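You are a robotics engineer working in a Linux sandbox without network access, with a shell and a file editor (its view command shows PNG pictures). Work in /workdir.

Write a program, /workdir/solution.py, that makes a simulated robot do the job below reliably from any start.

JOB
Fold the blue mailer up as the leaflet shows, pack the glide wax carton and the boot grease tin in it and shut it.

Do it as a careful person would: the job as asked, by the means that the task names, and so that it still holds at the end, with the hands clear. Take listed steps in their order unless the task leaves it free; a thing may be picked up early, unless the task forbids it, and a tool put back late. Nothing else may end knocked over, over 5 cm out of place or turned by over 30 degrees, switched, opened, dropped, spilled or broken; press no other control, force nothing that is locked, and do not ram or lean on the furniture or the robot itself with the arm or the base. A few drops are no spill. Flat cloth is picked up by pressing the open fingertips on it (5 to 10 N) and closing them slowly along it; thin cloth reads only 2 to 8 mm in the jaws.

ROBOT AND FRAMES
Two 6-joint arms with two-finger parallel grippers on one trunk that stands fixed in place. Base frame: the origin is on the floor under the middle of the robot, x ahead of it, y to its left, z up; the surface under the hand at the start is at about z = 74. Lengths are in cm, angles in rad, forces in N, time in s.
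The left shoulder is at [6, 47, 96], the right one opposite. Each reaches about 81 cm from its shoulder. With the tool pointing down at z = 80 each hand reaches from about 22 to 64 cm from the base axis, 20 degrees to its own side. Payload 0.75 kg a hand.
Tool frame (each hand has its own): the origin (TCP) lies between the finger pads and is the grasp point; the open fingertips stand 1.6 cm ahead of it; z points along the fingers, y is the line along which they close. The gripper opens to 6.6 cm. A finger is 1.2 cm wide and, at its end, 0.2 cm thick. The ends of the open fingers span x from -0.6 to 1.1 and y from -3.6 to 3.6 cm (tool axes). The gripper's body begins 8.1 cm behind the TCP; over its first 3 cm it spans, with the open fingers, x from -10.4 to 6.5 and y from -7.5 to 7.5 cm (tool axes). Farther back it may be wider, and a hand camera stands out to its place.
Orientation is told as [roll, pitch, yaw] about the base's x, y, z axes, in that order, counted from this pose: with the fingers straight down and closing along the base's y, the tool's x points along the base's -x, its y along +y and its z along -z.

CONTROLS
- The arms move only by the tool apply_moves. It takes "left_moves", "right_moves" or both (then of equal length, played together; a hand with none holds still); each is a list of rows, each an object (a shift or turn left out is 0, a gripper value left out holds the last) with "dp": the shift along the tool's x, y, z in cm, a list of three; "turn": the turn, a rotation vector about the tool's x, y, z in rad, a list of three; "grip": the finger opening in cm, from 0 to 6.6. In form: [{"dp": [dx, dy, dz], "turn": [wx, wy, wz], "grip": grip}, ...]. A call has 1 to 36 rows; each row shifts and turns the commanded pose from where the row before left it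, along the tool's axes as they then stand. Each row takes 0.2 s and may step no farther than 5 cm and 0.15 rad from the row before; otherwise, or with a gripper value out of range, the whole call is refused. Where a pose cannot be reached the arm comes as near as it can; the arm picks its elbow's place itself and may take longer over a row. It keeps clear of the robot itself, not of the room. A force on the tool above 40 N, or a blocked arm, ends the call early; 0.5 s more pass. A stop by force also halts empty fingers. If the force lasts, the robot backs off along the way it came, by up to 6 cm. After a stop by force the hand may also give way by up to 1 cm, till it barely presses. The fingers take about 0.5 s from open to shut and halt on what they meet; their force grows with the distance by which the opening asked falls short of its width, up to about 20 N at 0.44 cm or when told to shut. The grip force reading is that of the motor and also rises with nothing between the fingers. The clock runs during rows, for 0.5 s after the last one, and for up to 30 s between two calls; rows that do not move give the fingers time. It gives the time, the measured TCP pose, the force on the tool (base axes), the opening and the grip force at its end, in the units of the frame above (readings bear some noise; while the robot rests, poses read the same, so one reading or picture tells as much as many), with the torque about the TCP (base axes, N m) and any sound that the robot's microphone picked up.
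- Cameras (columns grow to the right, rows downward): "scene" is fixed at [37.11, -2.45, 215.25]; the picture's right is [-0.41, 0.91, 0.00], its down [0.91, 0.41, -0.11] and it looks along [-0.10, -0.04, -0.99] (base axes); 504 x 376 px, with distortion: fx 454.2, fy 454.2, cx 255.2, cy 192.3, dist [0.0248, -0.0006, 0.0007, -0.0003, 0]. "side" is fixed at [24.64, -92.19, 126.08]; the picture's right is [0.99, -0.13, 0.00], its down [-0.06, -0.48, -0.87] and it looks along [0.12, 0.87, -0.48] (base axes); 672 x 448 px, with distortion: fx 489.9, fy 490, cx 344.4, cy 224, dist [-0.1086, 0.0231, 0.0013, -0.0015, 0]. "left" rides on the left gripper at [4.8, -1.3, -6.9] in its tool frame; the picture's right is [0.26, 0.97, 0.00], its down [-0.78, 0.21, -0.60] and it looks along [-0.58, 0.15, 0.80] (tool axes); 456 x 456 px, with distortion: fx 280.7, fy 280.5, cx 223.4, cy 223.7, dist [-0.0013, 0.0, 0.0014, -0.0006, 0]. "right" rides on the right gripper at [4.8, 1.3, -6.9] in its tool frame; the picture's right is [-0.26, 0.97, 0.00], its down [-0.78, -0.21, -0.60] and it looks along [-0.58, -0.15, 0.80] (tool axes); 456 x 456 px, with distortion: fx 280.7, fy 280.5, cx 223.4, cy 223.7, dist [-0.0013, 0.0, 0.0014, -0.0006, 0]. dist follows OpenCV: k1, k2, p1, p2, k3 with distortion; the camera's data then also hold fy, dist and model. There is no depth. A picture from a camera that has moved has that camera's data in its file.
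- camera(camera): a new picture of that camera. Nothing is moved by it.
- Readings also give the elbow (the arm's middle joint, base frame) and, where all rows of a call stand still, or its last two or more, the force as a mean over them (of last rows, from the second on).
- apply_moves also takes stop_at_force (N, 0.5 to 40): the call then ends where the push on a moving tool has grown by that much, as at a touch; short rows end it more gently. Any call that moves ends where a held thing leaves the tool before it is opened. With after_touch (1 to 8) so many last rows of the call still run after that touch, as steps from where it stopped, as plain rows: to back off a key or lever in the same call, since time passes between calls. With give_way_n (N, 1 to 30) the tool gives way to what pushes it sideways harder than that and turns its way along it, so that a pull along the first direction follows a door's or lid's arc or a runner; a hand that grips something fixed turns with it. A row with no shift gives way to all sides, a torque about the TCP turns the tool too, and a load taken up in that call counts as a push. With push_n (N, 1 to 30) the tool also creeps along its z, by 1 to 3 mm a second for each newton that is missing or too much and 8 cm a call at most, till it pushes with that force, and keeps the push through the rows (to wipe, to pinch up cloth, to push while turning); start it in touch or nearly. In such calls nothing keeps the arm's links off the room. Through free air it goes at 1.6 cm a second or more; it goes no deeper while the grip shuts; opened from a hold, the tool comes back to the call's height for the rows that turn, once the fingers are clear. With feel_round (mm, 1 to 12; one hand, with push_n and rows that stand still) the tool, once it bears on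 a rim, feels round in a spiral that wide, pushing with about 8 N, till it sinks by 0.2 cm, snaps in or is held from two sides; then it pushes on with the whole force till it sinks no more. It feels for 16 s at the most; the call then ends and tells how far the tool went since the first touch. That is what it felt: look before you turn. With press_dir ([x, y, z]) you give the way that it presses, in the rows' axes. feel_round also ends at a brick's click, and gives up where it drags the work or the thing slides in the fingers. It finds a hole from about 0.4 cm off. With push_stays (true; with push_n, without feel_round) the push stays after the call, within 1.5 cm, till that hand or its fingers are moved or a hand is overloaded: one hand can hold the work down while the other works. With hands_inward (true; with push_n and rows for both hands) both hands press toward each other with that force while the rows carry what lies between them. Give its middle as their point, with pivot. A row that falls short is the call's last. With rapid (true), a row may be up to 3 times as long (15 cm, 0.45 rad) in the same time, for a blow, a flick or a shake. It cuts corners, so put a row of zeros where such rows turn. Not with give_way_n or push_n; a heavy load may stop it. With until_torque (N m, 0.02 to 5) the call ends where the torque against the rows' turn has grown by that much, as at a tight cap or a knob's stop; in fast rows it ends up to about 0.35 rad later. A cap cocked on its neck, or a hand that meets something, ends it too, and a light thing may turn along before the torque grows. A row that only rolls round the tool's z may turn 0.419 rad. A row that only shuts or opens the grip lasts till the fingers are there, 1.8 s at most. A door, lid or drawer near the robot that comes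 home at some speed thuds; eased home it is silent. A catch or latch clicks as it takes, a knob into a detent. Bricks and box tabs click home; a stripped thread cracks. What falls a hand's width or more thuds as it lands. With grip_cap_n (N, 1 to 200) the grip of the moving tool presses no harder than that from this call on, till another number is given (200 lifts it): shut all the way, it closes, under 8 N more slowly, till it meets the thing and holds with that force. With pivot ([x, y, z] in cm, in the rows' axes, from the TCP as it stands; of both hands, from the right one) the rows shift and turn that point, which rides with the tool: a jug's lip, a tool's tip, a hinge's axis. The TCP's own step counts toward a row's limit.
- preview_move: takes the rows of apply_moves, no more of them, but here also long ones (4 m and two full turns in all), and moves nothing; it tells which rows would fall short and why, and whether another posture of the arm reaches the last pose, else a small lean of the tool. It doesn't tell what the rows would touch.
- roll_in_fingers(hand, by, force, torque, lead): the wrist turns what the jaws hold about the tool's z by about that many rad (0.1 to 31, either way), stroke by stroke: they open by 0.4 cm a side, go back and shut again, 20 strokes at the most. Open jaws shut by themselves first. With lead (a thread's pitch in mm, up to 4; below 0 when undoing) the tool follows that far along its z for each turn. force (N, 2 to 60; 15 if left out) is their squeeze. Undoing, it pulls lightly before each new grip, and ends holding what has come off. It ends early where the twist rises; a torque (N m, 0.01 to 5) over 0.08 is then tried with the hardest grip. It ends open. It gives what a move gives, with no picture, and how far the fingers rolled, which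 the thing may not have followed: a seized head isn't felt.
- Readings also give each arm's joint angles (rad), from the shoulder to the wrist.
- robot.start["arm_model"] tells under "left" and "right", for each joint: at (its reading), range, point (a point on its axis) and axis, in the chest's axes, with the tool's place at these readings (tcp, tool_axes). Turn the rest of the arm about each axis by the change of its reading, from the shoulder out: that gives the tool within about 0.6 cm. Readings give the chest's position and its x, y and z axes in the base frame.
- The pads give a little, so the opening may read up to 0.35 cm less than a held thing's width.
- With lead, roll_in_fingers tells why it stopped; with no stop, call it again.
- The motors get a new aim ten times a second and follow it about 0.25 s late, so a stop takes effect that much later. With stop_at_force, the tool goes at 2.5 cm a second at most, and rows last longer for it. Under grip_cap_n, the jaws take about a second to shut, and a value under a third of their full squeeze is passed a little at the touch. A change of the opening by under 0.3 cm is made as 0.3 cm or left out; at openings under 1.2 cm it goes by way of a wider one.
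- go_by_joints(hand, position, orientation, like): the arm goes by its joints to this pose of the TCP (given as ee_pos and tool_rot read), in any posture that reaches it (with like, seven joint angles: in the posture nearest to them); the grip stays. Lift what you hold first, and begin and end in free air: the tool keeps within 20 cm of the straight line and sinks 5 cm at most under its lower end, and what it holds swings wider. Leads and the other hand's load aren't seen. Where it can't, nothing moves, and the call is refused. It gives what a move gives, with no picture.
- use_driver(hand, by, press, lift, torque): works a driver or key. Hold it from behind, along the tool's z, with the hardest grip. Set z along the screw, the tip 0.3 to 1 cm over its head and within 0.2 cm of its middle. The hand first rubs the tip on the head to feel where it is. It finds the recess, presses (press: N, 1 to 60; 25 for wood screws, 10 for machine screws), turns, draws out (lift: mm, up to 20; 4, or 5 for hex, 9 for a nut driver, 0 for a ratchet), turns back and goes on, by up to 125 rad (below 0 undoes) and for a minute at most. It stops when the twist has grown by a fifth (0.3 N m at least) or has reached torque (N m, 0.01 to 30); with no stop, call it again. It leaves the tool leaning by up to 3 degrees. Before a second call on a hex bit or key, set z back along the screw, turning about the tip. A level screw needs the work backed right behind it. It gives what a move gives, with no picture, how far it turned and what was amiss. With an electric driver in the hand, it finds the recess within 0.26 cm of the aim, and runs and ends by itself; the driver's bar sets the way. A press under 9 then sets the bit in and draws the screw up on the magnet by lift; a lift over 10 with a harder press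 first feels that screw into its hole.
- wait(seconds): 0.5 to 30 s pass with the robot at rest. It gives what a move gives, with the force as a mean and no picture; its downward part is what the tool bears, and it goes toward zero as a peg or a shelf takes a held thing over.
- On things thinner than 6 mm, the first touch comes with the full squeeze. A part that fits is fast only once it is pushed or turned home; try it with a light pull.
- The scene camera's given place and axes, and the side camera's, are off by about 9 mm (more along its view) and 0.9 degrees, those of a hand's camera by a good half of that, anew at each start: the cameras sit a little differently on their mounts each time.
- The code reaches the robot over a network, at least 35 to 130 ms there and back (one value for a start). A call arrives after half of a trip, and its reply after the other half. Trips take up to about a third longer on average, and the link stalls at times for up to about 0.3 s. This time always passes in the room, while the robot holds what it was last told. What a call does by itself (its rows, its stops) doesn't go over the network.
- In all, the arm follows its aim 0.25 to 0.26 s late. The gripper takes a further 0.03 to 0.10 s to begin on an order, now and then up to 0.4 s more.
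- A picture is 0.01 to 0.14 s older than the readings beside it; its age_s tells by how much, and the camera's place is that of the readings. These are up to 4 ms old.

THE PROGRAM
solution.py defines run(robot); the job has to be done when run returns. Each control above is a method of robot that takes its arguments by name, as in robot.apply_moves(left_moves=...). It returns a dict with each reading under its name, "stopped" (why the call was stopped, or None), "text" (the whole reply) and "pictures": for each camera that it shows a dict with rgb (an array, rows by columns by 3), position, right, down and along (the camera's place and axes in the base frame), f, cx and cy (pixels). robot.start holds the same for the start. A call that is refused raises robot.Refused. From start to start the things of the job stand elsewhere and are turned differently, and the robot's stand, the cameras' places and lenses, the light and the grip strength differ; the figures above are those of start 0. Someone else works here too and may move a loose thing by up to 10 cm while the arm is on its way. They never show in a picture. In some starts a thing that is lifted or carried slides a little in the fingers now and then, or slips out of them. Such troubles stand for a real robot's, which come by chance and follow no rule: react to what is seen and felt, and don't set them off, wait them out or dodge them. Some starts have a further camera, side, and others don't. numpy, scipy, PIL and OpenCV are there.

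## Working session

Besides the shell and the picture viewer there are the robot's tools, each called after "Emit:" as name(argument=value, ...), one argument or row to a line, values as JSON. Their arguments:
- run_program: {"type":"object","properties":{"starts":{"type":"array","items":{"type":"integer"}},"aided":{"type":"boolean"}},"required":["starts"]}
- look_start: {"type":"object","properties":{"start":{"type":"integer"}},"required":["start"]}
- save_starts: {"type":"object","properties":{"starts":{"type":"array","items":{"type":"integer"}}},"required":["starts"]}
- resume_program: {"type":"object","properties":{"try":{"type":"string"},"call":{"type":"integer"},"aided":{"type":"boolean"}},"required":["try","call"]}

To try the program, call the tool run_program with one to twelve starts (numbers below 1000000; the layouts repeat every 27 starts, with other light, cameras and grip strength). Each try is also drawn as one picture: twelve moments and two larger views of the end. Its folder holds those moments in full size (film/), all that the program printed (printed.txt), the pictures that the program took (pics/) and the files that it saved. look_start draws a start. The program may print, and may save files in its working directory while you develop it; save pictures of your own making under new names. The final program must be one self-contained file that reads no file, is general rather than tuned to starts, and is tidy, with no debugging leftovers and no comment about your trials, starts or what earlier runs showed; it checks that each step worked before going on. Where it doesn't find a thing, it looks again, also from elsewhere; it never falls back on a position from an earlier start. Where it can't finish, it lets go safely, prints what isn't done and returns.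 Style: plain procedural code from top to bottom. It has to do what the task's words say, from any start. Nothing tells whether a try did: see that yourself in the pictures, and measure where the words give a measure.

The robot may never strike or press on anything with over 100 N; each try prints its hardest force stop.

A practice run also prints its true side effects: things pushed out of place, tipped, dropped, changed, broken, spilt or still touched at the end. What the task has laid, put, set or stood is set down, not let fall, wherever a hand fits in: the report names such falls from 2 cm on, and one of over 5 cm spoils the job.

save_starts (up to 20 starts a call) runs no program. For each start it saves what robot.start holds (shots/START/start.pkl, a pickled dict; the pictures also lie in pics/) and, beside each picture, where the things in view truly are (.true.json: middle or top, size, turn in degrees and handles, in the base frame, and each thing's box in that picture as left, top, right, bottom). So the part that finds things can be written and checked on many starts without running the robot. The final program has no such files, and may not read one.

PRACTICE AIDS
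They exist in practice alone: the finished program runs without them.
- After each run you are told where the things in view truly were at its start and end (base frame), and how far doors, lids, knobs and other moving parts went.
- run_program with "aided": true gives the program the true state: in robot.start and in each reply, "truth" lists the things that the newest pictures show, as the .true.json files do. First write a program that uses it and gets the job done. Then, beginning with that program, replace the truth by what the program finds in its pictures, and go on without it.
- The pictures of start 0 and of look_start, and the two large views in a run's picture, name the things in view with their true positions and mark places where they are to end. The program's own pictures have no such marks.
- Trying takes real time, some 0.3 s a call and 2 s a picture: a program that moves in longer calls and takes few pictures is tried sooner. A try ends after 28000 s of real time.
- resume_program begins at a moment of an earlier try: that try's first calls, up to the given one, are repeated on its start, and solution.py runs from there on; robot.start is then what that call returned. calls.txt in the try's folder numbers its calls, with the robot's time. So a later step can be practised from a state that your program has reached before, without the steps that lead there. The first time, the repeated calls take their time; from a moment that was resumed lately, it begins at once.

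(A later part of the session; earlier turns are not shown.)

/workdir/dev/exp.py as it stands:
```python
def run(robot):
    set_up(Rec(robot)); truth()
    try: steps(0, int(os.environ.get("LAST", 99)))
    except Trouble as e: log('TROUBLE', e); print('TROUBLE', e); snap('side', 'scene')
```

```bash
cd /workdir && ls && wc -l src/*.py dev/*.py && cat mk.sh && cat src/a_base.py
```

```text
dev
mk.sh
old
pics
runs
shots
solution.py
src
start0
v
   215 src/a_base.py
   193 src/b_cal.py
    48 src/c_box.py
   146 src/d_see.py
   209 src/e_moves.py
    64 src/e_survey.py
   178 src/e_things.py
   349 src/f_steps.py
    76 src/g_lid.py
    79 src/h_run.py
    42 dev/aided.py
    13 dev/c1.py
    12 dev/c2.py
    14 dev/calls.py
    16 dev/cam.py
    36 dev/clear.py
    15 dev/col.py
   106 dev/dev.py
     7 dev/env.py
     4 dev/exp.py
     4 dev/exp_full.py
    35 dev/exp_survey.py
    44 dev/fake.py
    52 dev/fing.py
    70 dev/flat.py
    39 dev/he.py
     9 dev/hist.py
    13 dev/kfit.py
    25 dev/kfit2.py
    33 dev/kin.py
    21 dev/lay.py
    72 dev/lib0.py
    16 dev/mont.py
     8 dev/ob.py
    14 dev/obm.py
    14 dev/ov.py
    40 dev/reach.py
    21 dev/rec.py
    37 dev/rect.py
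    22 dev/resurvey.py
    16 dev/sag2.py
    29 dev/sag3.py
    30 dev/sagfit.py
    21 dev/shape.py
    13 dev/sides.py
    11 dev/tfind.py
    44 dev/tfit.py
    12 dev/tips.py
    17 dev/tthing.py
  2604 total
cat src/*.py dev/dev.py dev/aided.py dev/exp.py > solution.py
import re

import numpy as np
import cv2
from scipy.ndimage import map_coordinates
from scipy.spatial.transform import Rotation

# ---------------------------------------------------------------- geometry

HANDS = ('left', 'right')
SIDE = {'left': 1, 'right': -1}
OTHER = {'left': 'right', 'right': 'left'}
JOINTS = [0, 1, 3, 4, 5, 6]
DOWN = np.diag([-1.0, 1.0, -1.0])
EX, EY, EZ = np.eye(3)
TABLE = 74.0
OPEN = 6.6

S = {}      # the robot, its last reading and all that has been found out
ARM = {}    # for each hand: its model, its calibration and its command


class Trouble(Exception):
    """A step of the job could not be done."""


def unit(v):
    v = np.asarray(v, float)
    return v / np.linalg.norm(v)


def turn(v):
    """The rotation matrix of a rotation vector."""
    return cv2.Rodrigues(np.asarray(v, float))[0]


def turn_of(R):
    return Rotation.from_matrix(R).as_rotvec()


def about(axis, degrees):
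    return turn(np.asarray(axis, float) * np.radians(degrees))


def from_rpy(rpy):
    return Rotation.from_euler('xyz', rpy).as_matrix() @ DOWN


def aim(z, y):
    """Tool axes with the fingers along z, closing as nearly along y as may be."""
    z = unit(z)
    y = unit(np.asarray(y, float) - z * np.dot(y, z))
    return np.stack([np.cross(y, z), y, z], 1)


# ---------------------------------------------------------------- the arms

# Calibration: joint offsets, the foot's shift and turn, the camera's shift and
# turn on its mount, and joint errors that vary over a turn. These are their spreads.
CAL_SPREAD = np.r_[[0.05] * 6, [0.3] * 3, [0.008] * 3, [0.7] * 3, [0.008] * 3, [0.008] * 12]


def set_up(robot):
    S.update(robot=robot, now=robot.start, clicks=0)
    for h in HANDS:
        m = robot.start['arm_model'][h]
        chest = np.array([0, 0, round(robot.start['chest position'][2])])
        u, _, vt = np.linalg.svd(np.array(m['tool_axes']).T)
        p, R = read_pose(h)
        pic = robot.start['pictures'][h]
        u2, _, vt2 = np.linalg.svd(R.T @ np.array([pic['right'], pic['down'], pic['along']]).T)
        ARM[h] = dict(at=np.array(m['at'])[JOINTS], point=np.array(m['point'])[JOINTS] + chest,
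                      axis=np.array([unit(m['axis'][j]) for j in JOINTS]), range=np.array(m['range'])[JOINTS],
                      tcp=np.array(m['tcp']) + chest, axes=u @ vt,
                      cam_at=R.T @ (np.array(pic['position']) - p), cam_axes=u2 @ vt2,
                      cal=np.zeros(len(CAL_SPREAD)), sag=np.zeros(6), grip=OPEN)
        take_over(h)


def take_reply(reply):
    S['now'] = reply
    S['clicks'] += reply['text'].count('click')


def read_pose(h):
    return np.array(S['now'][h + '_ee_pos'], float), from_rpy(S['now'][h + '_tool_rot'])


def joints(h):
    return np.array(S['now'][h + '_joint angles'], float)[JOINTS]


def take_over(h):
    """Begin anew from where the arm stands: its command is its measured pose."""
    ARM[h].update(sent=read_pose(h), goal=joints(h), way=np.zeros(6), trim=np.zeros(6))


def chain(h, q):
    """Tool place, tool axes, and each joint's point and axis, by the robot's own model."""
    a = ARM[h]
    R, t, points, axes = np.eye(3), np.zeros(3), [], []
    for j in range(6):
        points.append(R @ a['point'][j] + t)
        axes.append(R @ a['axis'][j])
        R = R @ turn(a['axis'][j] * (q[j] - a['at'][j]))
        t = points[-1] - R @ a['point'][j]
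    return R @ a['tcp'] + t, R @ a['axes'], np.array(points), np.array(axes)


def true_chain(h, q, cal=None):
    """The same with the calibration applied."""
    k = ARM[h]['cal'] if cal is None else cal
    p, R, points, axes = chain(h, q + k[:6] + k[18:24] * np.sin(q) + k[24:30] * np.cos(q))
    B, foot = turn(k[9:12]), ARM[h]['point'][0]
    return B @ (p - foot) + foot + k[6:9], B @ R, (points - foot) @ B.T + foot + k[6:9], axes @ B.T


def pose(h):
    """Where the tool truly is."""
    return true_chain(h, joints(h))[:2]


def goal_pose(h):
    """Where the tool was last sent."""
    return true_chain(h, ARM[h]['goal'])[:2]


def solve_arm(h, p, R, q):
    """Joint angles near q that put the tool at p, R, and by how many cm they miss (a wrong roll counts little)."""
    low, high = (ARM[h]['range'] + [0.06, -0.06]).T
    for _ in range(60):
        at, A, points, axes = true_chain(h, q)
        miss = np.r_[p - at, 20 * turn_of(R @ A.T)]
        if np.abs(miss).max() < 0.004:
            break
        J = np.vstack([np.cross(axes, at - points).T, 20 * axes.T])
        step = np.linalg.solve(J.T @ J + 0.3 * np.eye(6), J.T @ miss)
        q = np.clip(q + step * min(1, 0.3 / np.abs(step).max()), low, high)
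    return q, np.abs(np.r_[miss[:3], miss[3:] @ R * [1, 1, 0.25]]).max()


def joint_path(h, stops, step):
    """Joint angles and openings, row by row, along straight lines through (place, axes, opening) stops."""
    q, grip = ARM[h]['goal'], ARM[h]['grip']
    p0, R0 = goal_pose(h)
    path = []
    for p1, R1, grip1 in stops:
        w = turn_of(R1 @ R0.T)
        n = max(1, int(np.ceil(max(np.linalg.norm(p1 - p0) / step, np.linalg.norm(w) / min(0.1, 0.04 + 0.03 * step)))))
        grip = grip if grip1 is None else grip1
        for i in range(1, n + 1):
            q, miss = solve_arm(h, p0 + (p1 - p0) * i / n, turn(w * i / n) @ R0, q)
            if miss > 1.0:
                raise Trouble('the %s hand cannot reach %s' % (h, np.round(p1, 1)))
            path.append((q, grip))
        p0, R0 = p1, R1
    return path


def rows_for(h, path):
    """Rows that lead the soft joints along a path, making up for their sag and friction."""
    a, rows = ARM[h], []
    for q, grip in path:
        a['way'] = np.clip(a['way'] + (q - a['goal']) / 0.002, -1, 1)
        a['goal'], a['grip'] = q, grip
        p, R = chain(h, q)[:2]
        reach = np.linalg.norm((p - 11 * R[:, 2] - a['point'][0])[:2])
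        sag = np.array([0, 0.38 * reach - 11, 2.5, 1, 0, 0]) / 1000 + a['sag']
        rub = np.array([2, 0.3 * reach, 7.5, 3, 4, 4]) / 1000
        p1, R1 = chain(h, q + a['way'] * rub - sag + a['trim'])[:2]
        p0, R0 = a['sent']
        w = turn_of(R0.T @ R1)
        n = max(1, int(np.ceil(max(np.linalg.norm(p1 - p0) / 4.9, np.linalg.norm(w) / 0.148))))
        for i in range(n):
            R = R0 @ turn(w * i / n)
            rows.append({'dp': (R.T @ (p1 - p0) / n).tolist(), 'turn': (w / n).tolist(), 'grip': float(grip)})
        a['sent'] = p1, R1
    return rows


def play(paths, rest=0, **options):
    """Run joint paths of one or both hands. False if the call was stopped by more than card sliding off a finger."""
    rows = {h: rows_for(h, path) for h, path in paths.items()}
    n = max(len(r) for r in rows.values()) + rest
    for r in rows.values():
        r += [{'dp': [0, 0, 0]}] * (n - len(r))
    for i in range(0, n, 36):
        take_reply(S['robot'].apply_moves(**{h + '_moves': r[i:i + 36] for h, r in rows.items()}, **options))
        why = S['now']['stopped'] or ''
        if why or 'out of reach' in S['now']['text']:
            whole = {h: paths.get(h, [(ARM[h]['goal'], ARM[h]['grip'])]) for h in HANDS}
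            for h in HANDS:
                take_over(h)
            if 'left the tool' not in why:
                return False
            done = i + int(re.search(r'row (\d+)', why + ' row 36').group(1))
            return play({h: path[min(done, len(path) - 1):] for h, path in whole.items()}, rest, **options)
    return True


def settle(h, within=0.12, tries=4):
    """In free air: nudge the command until the tool stands at its goal."""
    a = ARM[h]
    for _ in range(tries):
        if np.linalg.norm(pose(h)[0] - goal_pose(h)[0]) < within:
            break
        short = a['goal'] - joints(h)
        for j in np.where(np.abs(short) * [55, 55, 35, 15, 20, 5] > within * 0.6)[0]:
            if short[j] * a['way'][j] > 0.5 * abs(short[j]):
                a['trim'][j] += short[j] * 0.8
            else:
                a['way'][j] = np.sign(short[j])
                a['trim'][j] = 0
        play({h: [(a['goal'], a['grip'])]})
    return np.linalg.norm(pose(h)[0] - goal_pose(h)[0])
```

```bash
cd /workdir && cat src/b_cal.py src/c_box.py
```

```text
# ---------------------------------------------------------------- cameras

def ramp(x, zero, one):
    return np.clip((x - zero) / (one - zero), 0, 1)


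def colours(rgb):
    """A picture's brightness and hues, balanced by the table's wood, and where it shows blue card and wood."""
    rgb = rgb.astype(np.float32)
    r, g, b = np.log(cv2.GaussianBlur(rgb, (0, 0), 0.6) + 6).transpose(2, 0, 1)
    bright, blue, green = (r + g + b) / 3, b - r, g - (r + b) / 2
    table = (bright > 4.4) & (np.abs(blue + 0.42) < 0.27) & (np.abs(green - 0.06) < 0.1)
    if table.sum() > 500:
        blue, green = blue - np.median(blue[table]) - 0.44, green - np.median(green[table]) + 0.06
    return dict(rgb=rgb, bright=bright, blue=blue, green=green, card=ramp(blue, 0.22, 0.42),
                wood=ramp(blue, -0.14, -0.28) * ramp(bright, 3.5, 3.9))


def view_of(pic, place, axes):
    """A camera: its picture, lens, place and axes (right, down, along as columns)."""
    return dict(colours(pic['rgb']), f=np.array([pic['f'], pic.get('fy', pic['f'])]),
                centre=np.array([pic['cx'], pic['cy']]), dist=np.array(pic.get('dist', np.zeros(5)), float),
                at=np.array(place, float), axes=np.array(axes, float))


def hand_camera(h, q, cal=None):
    k = ARM[h]['cal'] if cal is None else cal
    p, R = true_chain(h, q, k)[:2]
    return p + R @ (ARM[h]['cam_at'] + k[12:15]), R @ turn(k[15:18]) @ ARM[h]['cam_axes']


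def look(name):
    pic = S['robot'].camera(camera=name)['pictures'][name]
    if name in HANDS:
        view = view_of(pic, *hand_camera(name, joints(name)))
    else:
        view = view_of(pic, pic['position'], np.array([pic['right'], pic['down'], pic['along']]).T)
        view = shifted(view, S.get(name, np.zeros(6)))
    view.update(name=name, q={h: joints(h) for h in HANDS}, grip={h: S['now'][h + '_opening'] for h in HANDS})
    return view


def shifted(view, x):
    return dict(view, at=view['at'] + x[:3], axes=turn(x[3:6]) @ view['axes'])


def project(view, points):
    c = (np.asarray(points, float) - view['at']) @ view['axes']
    z = np.maximum(c[..., 2], 1e-3)
    x, y = np.clip(c[..., 0] / z, -1.6, 1.6), np.clip(c[..., 1] / z, -1.6, 1.6)
    k1, k2, p1, p2, _ = view['dist']
    r2 = x * x + y * y
    d = 1 + k1 * r2 + k2 * r2 * r2
    return np.stack([x * d + 2 * p1 * x * y + p2 * (r2 + 2 * x * x),
                     y * d + p1 * (r2 + 2 * y * y) + 2 * p2 * x * y], -1) * view['f'] + view['centre']


def sample(image, uv, outside=np.nan):
    return map_coordinates(image, [uv[..., 1], uv[..., 0]], order=1, cval=outside)


def normals(view, points, along, outward):
    """Pixels of edge points and the unit vectors that point out of the edge there."""
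    uv = project(view, points)
    t = project(view, points + 0.02 * along) - uv
    n = np.stack([t[:, 1], -t[:, 0]], 1) / (np.linalg.norm(t, axis=1)[:, None] + 1e-9)
    return uv, n * np.sign(((project(view, points + 0.02 * outward) - uv) * n).sum(1))[:, None]


def robust_step(residual, x, spread, scale, weight=0.25):
    """One Gauss-Newton step with a prior of zero; gives the new x and the data's information matrix."""
    r = residual(x)
    J = np.stack([(residual(x + e) - r) / 1e-4 for e in np.eye(len(x)) * 1e-4], 1)
    w = weight / (scale ** 2 + r ** 2)
    info = J.T @ (J * w[:, None])
    return x - np.linalg.solve(info + np.diag(spread ** -2.0), J.T @ (w * r) + x / spread ** 2), info


HALF = [(-11.95, 1.0), (-11.95, 9.0), (-11.65, 9.0), (-11.65, 11.9), (-10.3, 14.2), (-6.4, 14.2), (-5.7, 14.2), (-5.7, 15.63), (-5.4, 15.63), (-5.15, 22.45), (5.15, 22.45), (5.4, 15.63), (5.7, 15.63), (5.7, 14.2), (6.4, 14.2), (10.3, 14.2), (11.65, 11.9), (11.65, 9.0), (11.94, 9.0), (12.1, 8.2), (12.6, 9.8), (13.8, 11.2), (15.3, 12.4), (17.0, 13.55), (20.4, 13.55), (22.2, 8.2), (22.9, 8.2), (22.9, 7.7), (26.5, 7.7), (27.9, 7.1), (28.5, 5.7)]


def flat_outline():
    corners = np.array(HALF + [(u, -v) for u, v in HALF[::-1]])
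    points, along = [], []
    for a, b in zip(corners[:-1], corners[1:]):
        length = np.linalg.norm(b - a)
        for s in np.arange(0.3, length - 0.25, 0.35) if length > 0.9 else []:
            points.append([*(a + (b - a) * s / length), 0.3])
            along.append([*((b - a) / length), 0])
    return np.array(points), np.array(along)


def fit_flat(view, place, widths=(20, 20, 12, 8, 5, 3, 3), tilt=0.08):
    """How the camera must be shifted and turned to see the flat blank at place; with its information."""
    points, along = flat_outline()
    Rz = turn([0, 0, place[2]])
    points, along = points @ Rz.T + [place[0], place[1], TABLE], along @ Rz.T
    blue = np.exp(view['bright']) * 2 * np.sinh(view['blue'] / 2)
    x = np.zeros(6)
    for width in widths:
        uv, n = normals(shifted(view, x), points, along, np.cross(EZ, along))
        steps = np.arange(-width - 4, width + 4.1, 0.5)
        line = uv[:, None] + n[:, None] * steps[None, :, None]
        B, G = sample(view['blue'], line), sample(blue, line)
        fall = np.where((B[:, :-16] > 0.35) & (np.minimum(B[:, 16:], B[:, 12:-4]) < -0.12), G[:, 7:-9] - G[:, 9:-7], -1)
        fall = np.nan_to_num(fall, nan=-1)
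        k, good = fall.argmax(1), fall.max(1) > 5
        if good.sum() < 30:
            return x, np.zeros((6, 6)), 9.0, 0
        near = np.take_along_axis(G, k[:, None] + np.arange(1, 15), 1)[good]
        found = steps[k[good] + 1] + 0.5 * (np.clip(near / near[:, :1], 0, 1).sum(1) - 0.5)
        target = uv[good] + n[good] * found[:, None]

        def residual(x):
            return ((project(shifted(view, x), points[good]) - target) * n[good]).sum(1)
        for _ in range(3):
            x, info = robust_step(residual, x, np.r_[[1.0] * 3, [tilt] * 3], max(0.5, width / 6))
    return x, info, np.median(np.abs(residual(x))), int((np.abs(residual(x)) < 1).sum())


def finger_edges():
    """Points, directions and outward directions of the open fingers' edges, in tool axes."""
    out = []
    for s in (1, -1):
        for d in np.linspace(0.2, 3.2, 12):
            out.append([[-0.19 - 0.196 * d, s * 3.3, 1.64 - d], [-0.196, 0, -1], [-1, 0, 0]])
            out.append([[0.85 + 0.222 * d, s * (3.26 + 0.37 * d), 1.64 - d], [0.222, s * 0.37, -1], [1, s * 0.3, 0]])
        for x in np.linspace(-0.03, 0.69, 8):
            out.append([[x, s * 3.3, 1.64], [1, 0, 0], [0, 0, 1]])
    return np.array(out, float).transpose(1, 0, 2)


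def fit_mount(h, views):
    """The hand camera's shift and turn on its mount, from where it sees its own open fingers."""
    light = np.percentile([v['rgb'].sum(-1) for v in views], 70, axis=0).astype(np.float32)
    view = dict(views[0], at=ARM[h]['cam_at'], axes=ARM[h]['cam_axes'])
    points, along, outward = finger_edges()
    across = np.arange(-1.4, 1.41, 0.07)
    grid = np.array(np.meshgrid(across, across, np.arange(-2.7, 2.71, 0.18))).reshape(3, -1).T @ view['axes'].T
    soft = cv2.GaussianBlur(np.clip(light / np.median(light), 0.5, 0.75), (0, 0), 2)
    inner = sample(soft, project(view, (points - 0.12 * outward)[::2] - grid[:, None]), 0.6)
    outer = sample(soft, project(view, (points + 0.12 * outward)[::2] - grid[:, None]), 0.6)
    x = np.r_[grid[(outer - inner).mean(1).argmax()], 0, 0, 0]
    for width in (8, 5, 3, 2):
        uv, n = normals(shifted(view, x), points, along, outward)
        steps = np.arange(-width - 1, width + 1.1, 0.25)
        G = sample(light, uv[:, None] + n[:, None] * steps[None, :, None], 0)
        target = uv + n * steps[cv2.GaussianBlur(G[:, 8:] - G[:, :-8], (9, 1), 1.5).argmax(1) + 4][:, None]
        for _ in range(3):
            x, info = robust_step(lambda x: ((project(shifted(view, x), points) - target) * n).sum(1),
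                                  x, CAL_SPREAD[12:18], max(0.4, width / 5))
    return x, info


def whitener(info, floor):
    """A matrix that scales a 6-vector's error to unit size, given its information and a least spread."""
    cov = np.linalg.inv(info + np.diag([0.1] * 3 + [10.0] * 3)) + np.diag(np.square(floor))
    return np.linalg.cholesky(np.linalg.inv(cov)).T


def calibrate(sights, mounts, place):
    """Fit both arms and the blank's place to the camera poses seen against the blank; gives the place and the hands of the sights that agree."""
    n = len(CAL_SPREAD)
    spread = np.r_[CAL_SPREAD, CAL_SPREAD, 2, 2, 0.1]

    def residual(x):
        out = []
        for h, q, at, axes, scale in sights:
            p, R = hand_camera(h, q, x[HANDS.index(h) * n:][:n])
            Rz = turn([0, 0, place[2] + x[-1]])
            origin = np.array([place[0] + x[-3], place[1] + x[-2], TABLE])
            out.append(scale @ np.r_[Rz.T @ (p - origin) - at, turn_of(Rz.T @ R @ axes.T)])
        for h, (mount, scale) in mounts.items():
            out.append(scale @ (x[HANDS.index(h) * n:][12:18] - mount))
        return np.concatenate(out)
    x = np.r_[ARM['left']['cal'], ARM['right']['cal'], 0, 0, 0]
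    for scale in (30, 10, 4, 3):
        x, _ = robust_step(residual, x, spread, scale, scale ** 2)
    ARM['left']['cal'], ARM['right']['cal'] = x[:n], x[n:2 * n]
    errors = np.linalg.norm(residual(x).reshape(-1, 6), axis=1); log('errors', rr(errors, 0))
    return np.array(place) + x[-3:], [sight[0] for sight, error in zip(sights, errors) if error < 6]


def sight_of(h, view, place):
    """The hand camera's pose in the blank's frame, or None if the blank was not seen well."""
    place = search_place([view], search_place([view], place, FLAT, (8, 0.3), 2), FLAT, (2, 0.1), 1)
    x, info, error, count = fit_flat(view, place)
    if error > 0.6 or count < 70:
        return None
    seen, Rz = shifted(view, x), turn([0, 0, place[2]])
    B = np.kron(np.eye(2), Rz)
    return (h, view['q'][h], Rz.T @ (seen['at'] - [place[0], place[1], TABLE]), Rz.T @ seen['axes'],
            whitener(B.T @ info @ B, [0.05] * 3 + [0.002] * 3))


# ---------------------------------------------------------------- the mailer

# The blank's own axes: u toward the lid, v to the left, z up, from the middle of its bottom.
CARD = 0.3


def panel_table():
    """Each panel's parent, a point on its crease, the way it points when flat, and its flat outline."""
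    def both(half):
        return half + [(u, -v) for u, v in half[::-1]]
    table = {'base': (None, (0, 0), (1, 0), both([(-5.65, 9.33), (5.65, 9.33)])),
             'front': ('base', (-5.65, 0), (-1, 0), both([(-11.95, 9), (-5.65, 9)])),
             'back': ('base', (5.65, 0), (1, 0), both([(5.65, 9), (11.94, 9)])),
             'lid': ('back', (11.94, 0), (1, 0), both([(11.94, 8.2), (22.9, 8.2)])),
             'flap': ('lid', (22.9, 0), (1, 0), both([(22.9, 7.7), (26.5, 7.7), (27.9, 7.1), (28.5, 5.7)]))}
    ear = [(6.0, 9), (6.0, 14.2), (10.3, 14.2), (11.65, 11.9), (11.65, 9)]
    wing = [(12.1, 8.2), (12.6, 9.8), (13.8, 11.2), (15.3, 12.4), (17, 13.55), (20.4, 13.55), (22.2, 8.2)]
    for h, s in SIDE.items():
        for name, parent, outline in [('front ear', 'front', [(-u, v) for u, v in ear[::-1]]),
                                      ('back ear', 'back', ear), ('wing', 'lid', wing),
                                      ('outer', 'base', [(-5.7, 9.33), (-5.7, 15.63), (5.7, 15.63), (5.7, 9.33)]),
                                      ('top', h + ' outer', [(-5.7, 15.63), (-5.7, 16.3), (5.7, 16.3), (5.7, 15.63)]),
                                      ('inner', h + ' top', [(-5.4, 16.3), (-5.15, 22.45), (5.15, 22.45), (5.4, 16.3)])]:
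            table[h + ' ' + name] = (parent, (0, s * outline[0][1]), (0, s), [(u, s * v) for u, v in outline][::s])
    return table


PANELS = panel_table()
FLAT = dict.fromkeys([*list(PANELS)[1:], 'rock', 'heel', 'lift'], 0.0)


def panel_poses(angles):
    """For each panel the turn and shift that take its flat place to its folded one."""
    A, c = about(EX, angles['heel']) @ about(EY, angles['rock']), np.array([5.65, 0, CARD / 2])
    poses = {'base': (A, c - A @ c + EZ * angles['lift'])}
    for name, (parent, point, way, _) in list(PANELS.items())[1:]:
        R, t = poses[parent]
        A, c = about([way[1], -way[0], 0], angles[name]), np.array([*point, CARD / 2])
        poses[name] = R @ A, R @ (c - A @ c) + t
    return poses


def on_panel(name, u, v, z, angles):
    """Where a point of the flat blank comes to lie."""
    R, t = panel_poses(angles)[name]
    return R @ [u, v, z] + t
```

```bash
cd /workdir && cat src/d_see.py src/e_survey.py
```

```text
# ---------------------------------------------------------------- seeing the mailer

def panel_edges():
    """Points on the panels' outlines with their panel's number and direction, and each panel's half planes."""
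    number, points, along = [], [], []
    bounds = np.tile([0.0, 0, -1], (len(PANELS), 8, 1))
    for i, (name, panel) in enumerate(PANELS.items()):
        corners = np.array(panel[3], float)
        for j, (a, b) in enumerate(zip(corners, np.roll(corners, -1, 0))):
            way = unit(b - a)
            bounds[i, j] = -way[1], way[0], way[1] * a[0] - way[0] * a[1]
            n = 0 if 'top' in name else int(np.linalg.norm(b - a) / 0.5)
            for k in range(n):
                number.append(i)
                points.append([*(a + (b - a) * (k + 0.5) / n), 0])
                along.append([*way, 0])
    return np.array(number), np.array(points), np.array(along), bounds


EDGE_OF, EDGE_AT, EDGE_ALONG, BOUNDS = panel_edges()


def placed(place, angles):
    """All panels' turns and shifts in the base frame."""
    R, t = map(np.array, zip(*panel_poses(angles).values()))
    Rz = turn([0, 0, place[2]])
    return Rz @ R, t @ Rz.T + [place[0], place[1], TABLE]


def crossings(eye, points, R, t):
    """How far along the ray from the eye to each point (1 is at the point) it meets each panel; inf if not."""
    e = np.einsum('pji,pj->pi', R, eye - t)[:, None]
    d = (points - eye) @ R
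    far = (CARD / 2 - e[..., 2]) / (d[..., 2] + 1e-9)
    hit = e + far[..., None] * d
    inside = (hit[..., :2] @ BOUNDS[..., :2].transpose(0, 2, 1) + BOUNDS[:, None, :, 2]).max(-1) < 0
    return np.where(inside & (far > 0), far, np.inf)


def visible_edges(view, R, t):
    """The edge points that a camera can see: their panels, flat and true places, directions, and which lie against the room."""
    A = R[EDGE_OF]
    facing = ((view['at'] - t[EDGE_OF] - np.einsum('nij,nj->ni', A, EDGE_AT)) * A[:, :, 2]).sum(1)
    flat = EDGE_AT + np.outer(facing > 0, EZ * CARD)
    points = np.einsum('nij,nj->ni', A, flat) + t[EDGE_OF]
    along = np.einsum('nij,nj->ni', A, EDGE_ALONG)
    outward = np.cross(A[:, :, 2], along)
    distance = np.linalg.norm(points - view['at'], axis=1)
    others = np.arange(len(R))[:, None] != EDGE_OF
    before = np.where(others, crossings(view['at'], points - 0.35 * outward, R, t), np.inf).min(0)
    beyond = np.where(others, crossings(view['at'], points + 0.45 * outward, R, t), np.inf)
    level = np.abs((R[beyond.argmin(0), :, 2] * A[:, :, 2]).sum(1)) > 0.95
    gap = (beyond.min(0) - 1) * distance * np.abs(facing) / distance
    keep = (before > 1) & (np.abs(facing) > 0.1 * distance) & ~(level & (np.abs(gap) < 0.4)) & (gap > -0.6)
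    return dict(panel=EDGE_OF[keep], flat=flat[keep], points=points[keep], along=along[keep], outward=outward[keep],
                free=np.isinf(gap[keep]))


def match_edges(view, edges, width):
    """Look for each edge up to width pixels to either side: its pixel, its normal, how well it shows, and how badly."""
    uv, n = normals(view, edges['points'], edges['along'], edges['outward'])
    steps = np.arange(-width - 4, width + 4.1, 0.5)
    line = uv[:, None] + n[:, None] * steps[None, :, None]
    bright, blue, card, wood = (sample(view[key], line, 0) for key in ('bright', 'blue', 'card', 'wood'))
    within, at, ahead, clear = slice(3, -13), slice(6, -10), slice(10, -6), slice(15, -1)
    change = np.abs(bright[:, ahead] - bright[:, at]) + np.maximum(0, blue[:, at] - blue[:, ahead])
    room = np.maximum(wood, ramp(bright, 4.3, 4.6) * (1 - card) * (view['name'] in HANDS))
    past = np.where(edges['free'][:, None], room[:, clear], np.maximum(card, wood)[:, clear])
    strength = change * card[:, within] * past
    peak = np.pad((strength[:, 1:-1] >= strength[:, :-2]) & (strength[:, 1:-1] > strength[:, 2:]), ((0, 0), (1, 1)))
    good = peak * np.minimum(1, strength / 0.25)
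    k = (good * np.exp(-(steps[8:-8] / width) ** 2) + 0.05 * peak * strength).argmax(1)
    rows = np.arange(len(k))
    trio = change[rows[:, None], np.clip(k[:, None] + [-1, 0, 1], 0, change.shape[1] - 1)]
    found = steps[8 + k] + np.clip(0.25 * (trio[:, 2] - trio[:, 0]) / (np.abs(2 * trio[:, 1] - trio[:, 0] - trio[:, 2]) + 1e-3), -0.5, 0.5)
    inner, outer = len(steps) // 2 - 7, len(steps) // 2 + 7
    wrong = wood[:, inner] + card[:, outer] * edges['free'] + 0.4 * card[:, inner] * card[:, outer] * ~edges['free']
    return uv + n * found[:, None], n, good[rows, k], wrong * (1 - good[rows, k])


def agreement(views, place, angles):
    """How many edge points are seen where the model has them, and how many are missed."""
    R, t = placed(place, angles)
    return np.sum([np.sum(match_edges(view, visible_edges(view, R, t), 2)[2:], axis=1) for view in views], axis=0)


def search_place(views, place, angles, span, step):
    """The place on a grid about the given one at which the mailer's outline best parts blue card from wood."""
    R, t = placed([0, 0, 0], angles)
    xs, yaws = np.arange(-span[0], span[0] + 0.01, step), np.arange(-span[1], span[1] + 0.001, step / 18)
    shifts = np.array([[x, y, 0] for x in xs for y in xs])
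    score = -0.3 * (shifts ** 2).sum(1) / span[0] ** 2 - 0.3 * yaws[:, None] ** 2 / span[1] ** 2
    for view in views:
        Rz = turn([0, 0, place[2]])
        edges = visible_edges(dict(at=Rz.T @ (view['at'] - [place[0], place[1], 0])), R, t)
        points, outward = (edges[key][edges['free']][::3] for key in ('points', 'outward'))
        evidence = cv2.GaussianBlur(view['card'] - view['wood'], (0, 0), 3 if view['name'] in HANDS else 1)
        for i, yaw in enumerate(place[2] + yaws):
            for side in (-1, 1):
                at = (points + side * (0.3 + 0.6 * step) * outward) @ turn([0, 0, yaw]).T + [place[0], place[1], 0]
                score[i] -= side * sample(evidence, project(view, at + shifts[:, None]), 0).sum(1)
    i, j = np.unravel_index(score.argmax(), score.shape)
    return place + np.r_[shifts[j, :2], yaws[i]]


def refine(views, place, angles, spreads, widths):
    """Fit the mailer's place and the angles in spreads to the edges in the views."""
    names = list(spreads)

    def model(x):
        return place + x[:3], dict(angles, **{name: angles[name] + d for name, d in zip(names, x[3:])})
    x = np.zeros(3 + len(names))
    for width in widths:
        matches = []
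        for view in views:
            edges = visible_edges(view, *placed(*model(x)))
            target, n, good, _ = match_edges(view, edges, width if view['name'] in HANDS else max(2, width // 2))
            matches.append((view, *(a[good > 0.3] for a in (edges['panel'], edges['flat'], target, n))))

        def residual(x):
            R, t = placed(*model(x))
            return np.concatenate([((project(view, np.einsum('nij,nj->ni', R[i], flat) + t[i]) - target) * n).sum(1)
                                   for view, i, flat, target, n in matches])
        for _ in range(2):
            x, _ = robust_step(residual, x, np.r_[2, 2, 0.15, list(spreads.values())], max(0.8, width / 4), 0.15)
    return model(x)


def fit_mailer(views, place, angles, loose, span):
    """The mailer's place and angles, of which those in loose may be far from what is expected."""
    spreads = {name: 12 if name in loose else 3 if abs(angles[name]) > 5 else 0.7 for name in list(PANELS)[1:]}
    tilts = dict(rock=8, heel=8, lift=1.5) if 'rock' in loose else dict(rock=0.7, heel=1.5, lift=0.2)
    angles = dict(angles, **{name: loose.get(name, 0) for name in tilts})
    if span[0] > 4:
        place = search_place(views, place, angles, span, 2)
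    place = search_place(views, place, angles, (3, 0.2), 1)
    coarse = {name: spread for name, spread in spreads.items() if spread > 1}
    place, angles = refine(views, place, angles, {**coarse, **tilts}, (24, 16, 10, 6, 4)[0 if 'rock' in loose else 1:])
    for name in loose:
        if name in PANELS:
            tried = np.arange(-3, 125, 3.0)
            score = [agreement(views, place, dict(angles, **{name: a})) @ [1, -1] - abs(a - loose[name]) / 15 for a in tried]
            angles[name] = tried[np.argmax(score)]
    return refine(views, place, angles, {**spreads, **tilts}, (6, 4, 3, 2))


# ---------------------------------------------------------------- looking about

# Hand poses for the calibration: ahead, to the side, height, lean, tilt and roll.
SURVEY = [(1, 27, 19, 10, 0, 90), (0, 16, 22, 10, 0, 10), (-4, 18, 14, 45, 0, 0), (-3, 8, 12, 25, -10, 30),
          (4, 12, 13, 35, -15, 70), (0, 20, 12, 20, 0, 95), (-4, 6, 16, 20, 10, 60), (-5, 4, 15, 10, 20, 160),
          (-3, 20, 17, 0, 25, 120), (3, 16, 17, 65, 0, -60), (-2, 18, 14, 0, -10, 45)]


def find_blank():
    """Roughly where the flat blank lies, by the scene camera or else by a hand's."""
    for name in ('scene', 'left', 'right'):
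        views = [look(name)]
        place = search_place(views, np.array([32.0, 0, 0]), FLAT, (22, 1.2), 2)
        place = search_place(views, place, FLAT, (3, 0.2), 1)
        if fit_flat(views[0], place)[3] > 70:
            return place
    raise Trouble('the blank is not to be seen')


def survey():
    """Calibrate both arms and all cameras by looking at the flat blank from many poses; False if the views disagree."""
    S['scene'] = np.zeros(6)
    place, sights, mounts = find_blank(), [], {}
    for h in HANDS:
        S['place'], views, errors = np.r_[np.clip(place[:2], [30, -7], [35, 7]), 0], [], []
        for u, d, z, lean, tilt, roll in SURVEY:
            travel(h, stance(h, [u, SIDE[h] * d, z - TIP[2]], lean, tilt, roll, OPEN))
            views.append(look(h))
            errors.append(joints(h) - ARM[h]['goal'])
        ARM[h]['sag'] += np.median(errors, axis=0)
        stand_by(h, 90)
        sights += filter(None, [sight_of(h, view, place) for view in views])
        mount, info = fit_mount(h, views)
        mounts[h] = mount, whitener(info, [0.06] * 3 + [0.002] * 3)
    S['place'], agreeing = calibrate(sights, mounts, place); log('cal', rr(place, 2), len(sights), len(agreeing), rr(S['place'], 3))
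    if min(agreeing.count(h) for h in HANDS) < 8 or np.linalg.norm(find_blank() - place) > 2.5:
        for h in HANDS:
            ARM[h]['cal'][:] = 0
        return False
    view = look('scene'); dump('surveyed', views=[view])
    S['scene'], _, _, count = fit_flat(view, S['place'], tilt=0.016); log('scene', rr(S['scene'], 3), count)
    return True


def observe(h, expected={}):
    """Look at the mailer with a free hand and the scene camera, and note its place and the angles of its creases."""
    s, angles = SIDE[h], dict(S['angles'], **expected)
    lean = 10 if min(angles['left top'], angles['right top']) < 45 else 22
    for ahead, out, up in ((0, 27, 19), (-4, 24, 24), (3, 30, 22)):
        at = np.array([S['place'][0] + ahead, S['place'][1] + s * out, TABLE + up])
        travel(h, (at, about(EX, -s * lean) @ DOWN @ about(EZ, s * 90), OPEN))
        views = [look(h), look('scene')]
        span = (12, 0.7) if ahead or angles == FLAT else (3, 0.2)
        place, found = fit_mailer(views, S['place'], angles, expected, span)
        seen, missed = agreement(views, place, found); observed(h, views, angles, expected, place, found, seen, missed)
        if seen > 120 and missed < 0.45 * seen:
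            tilts = () if 'rock' in expected else ('rock', 'heel', 'lift')
            S['place'] = place
            S['angles'] = {name: 0.0 if name in tilts or max(abs(a), abs(angles[name])) < 3 else a for name, a in found.items()}
            return
        expected = {name: a for name, a in angles.items() if name in expected or abs(a) > 5}
    raise Trouble('the mailer does not look as it should')
```

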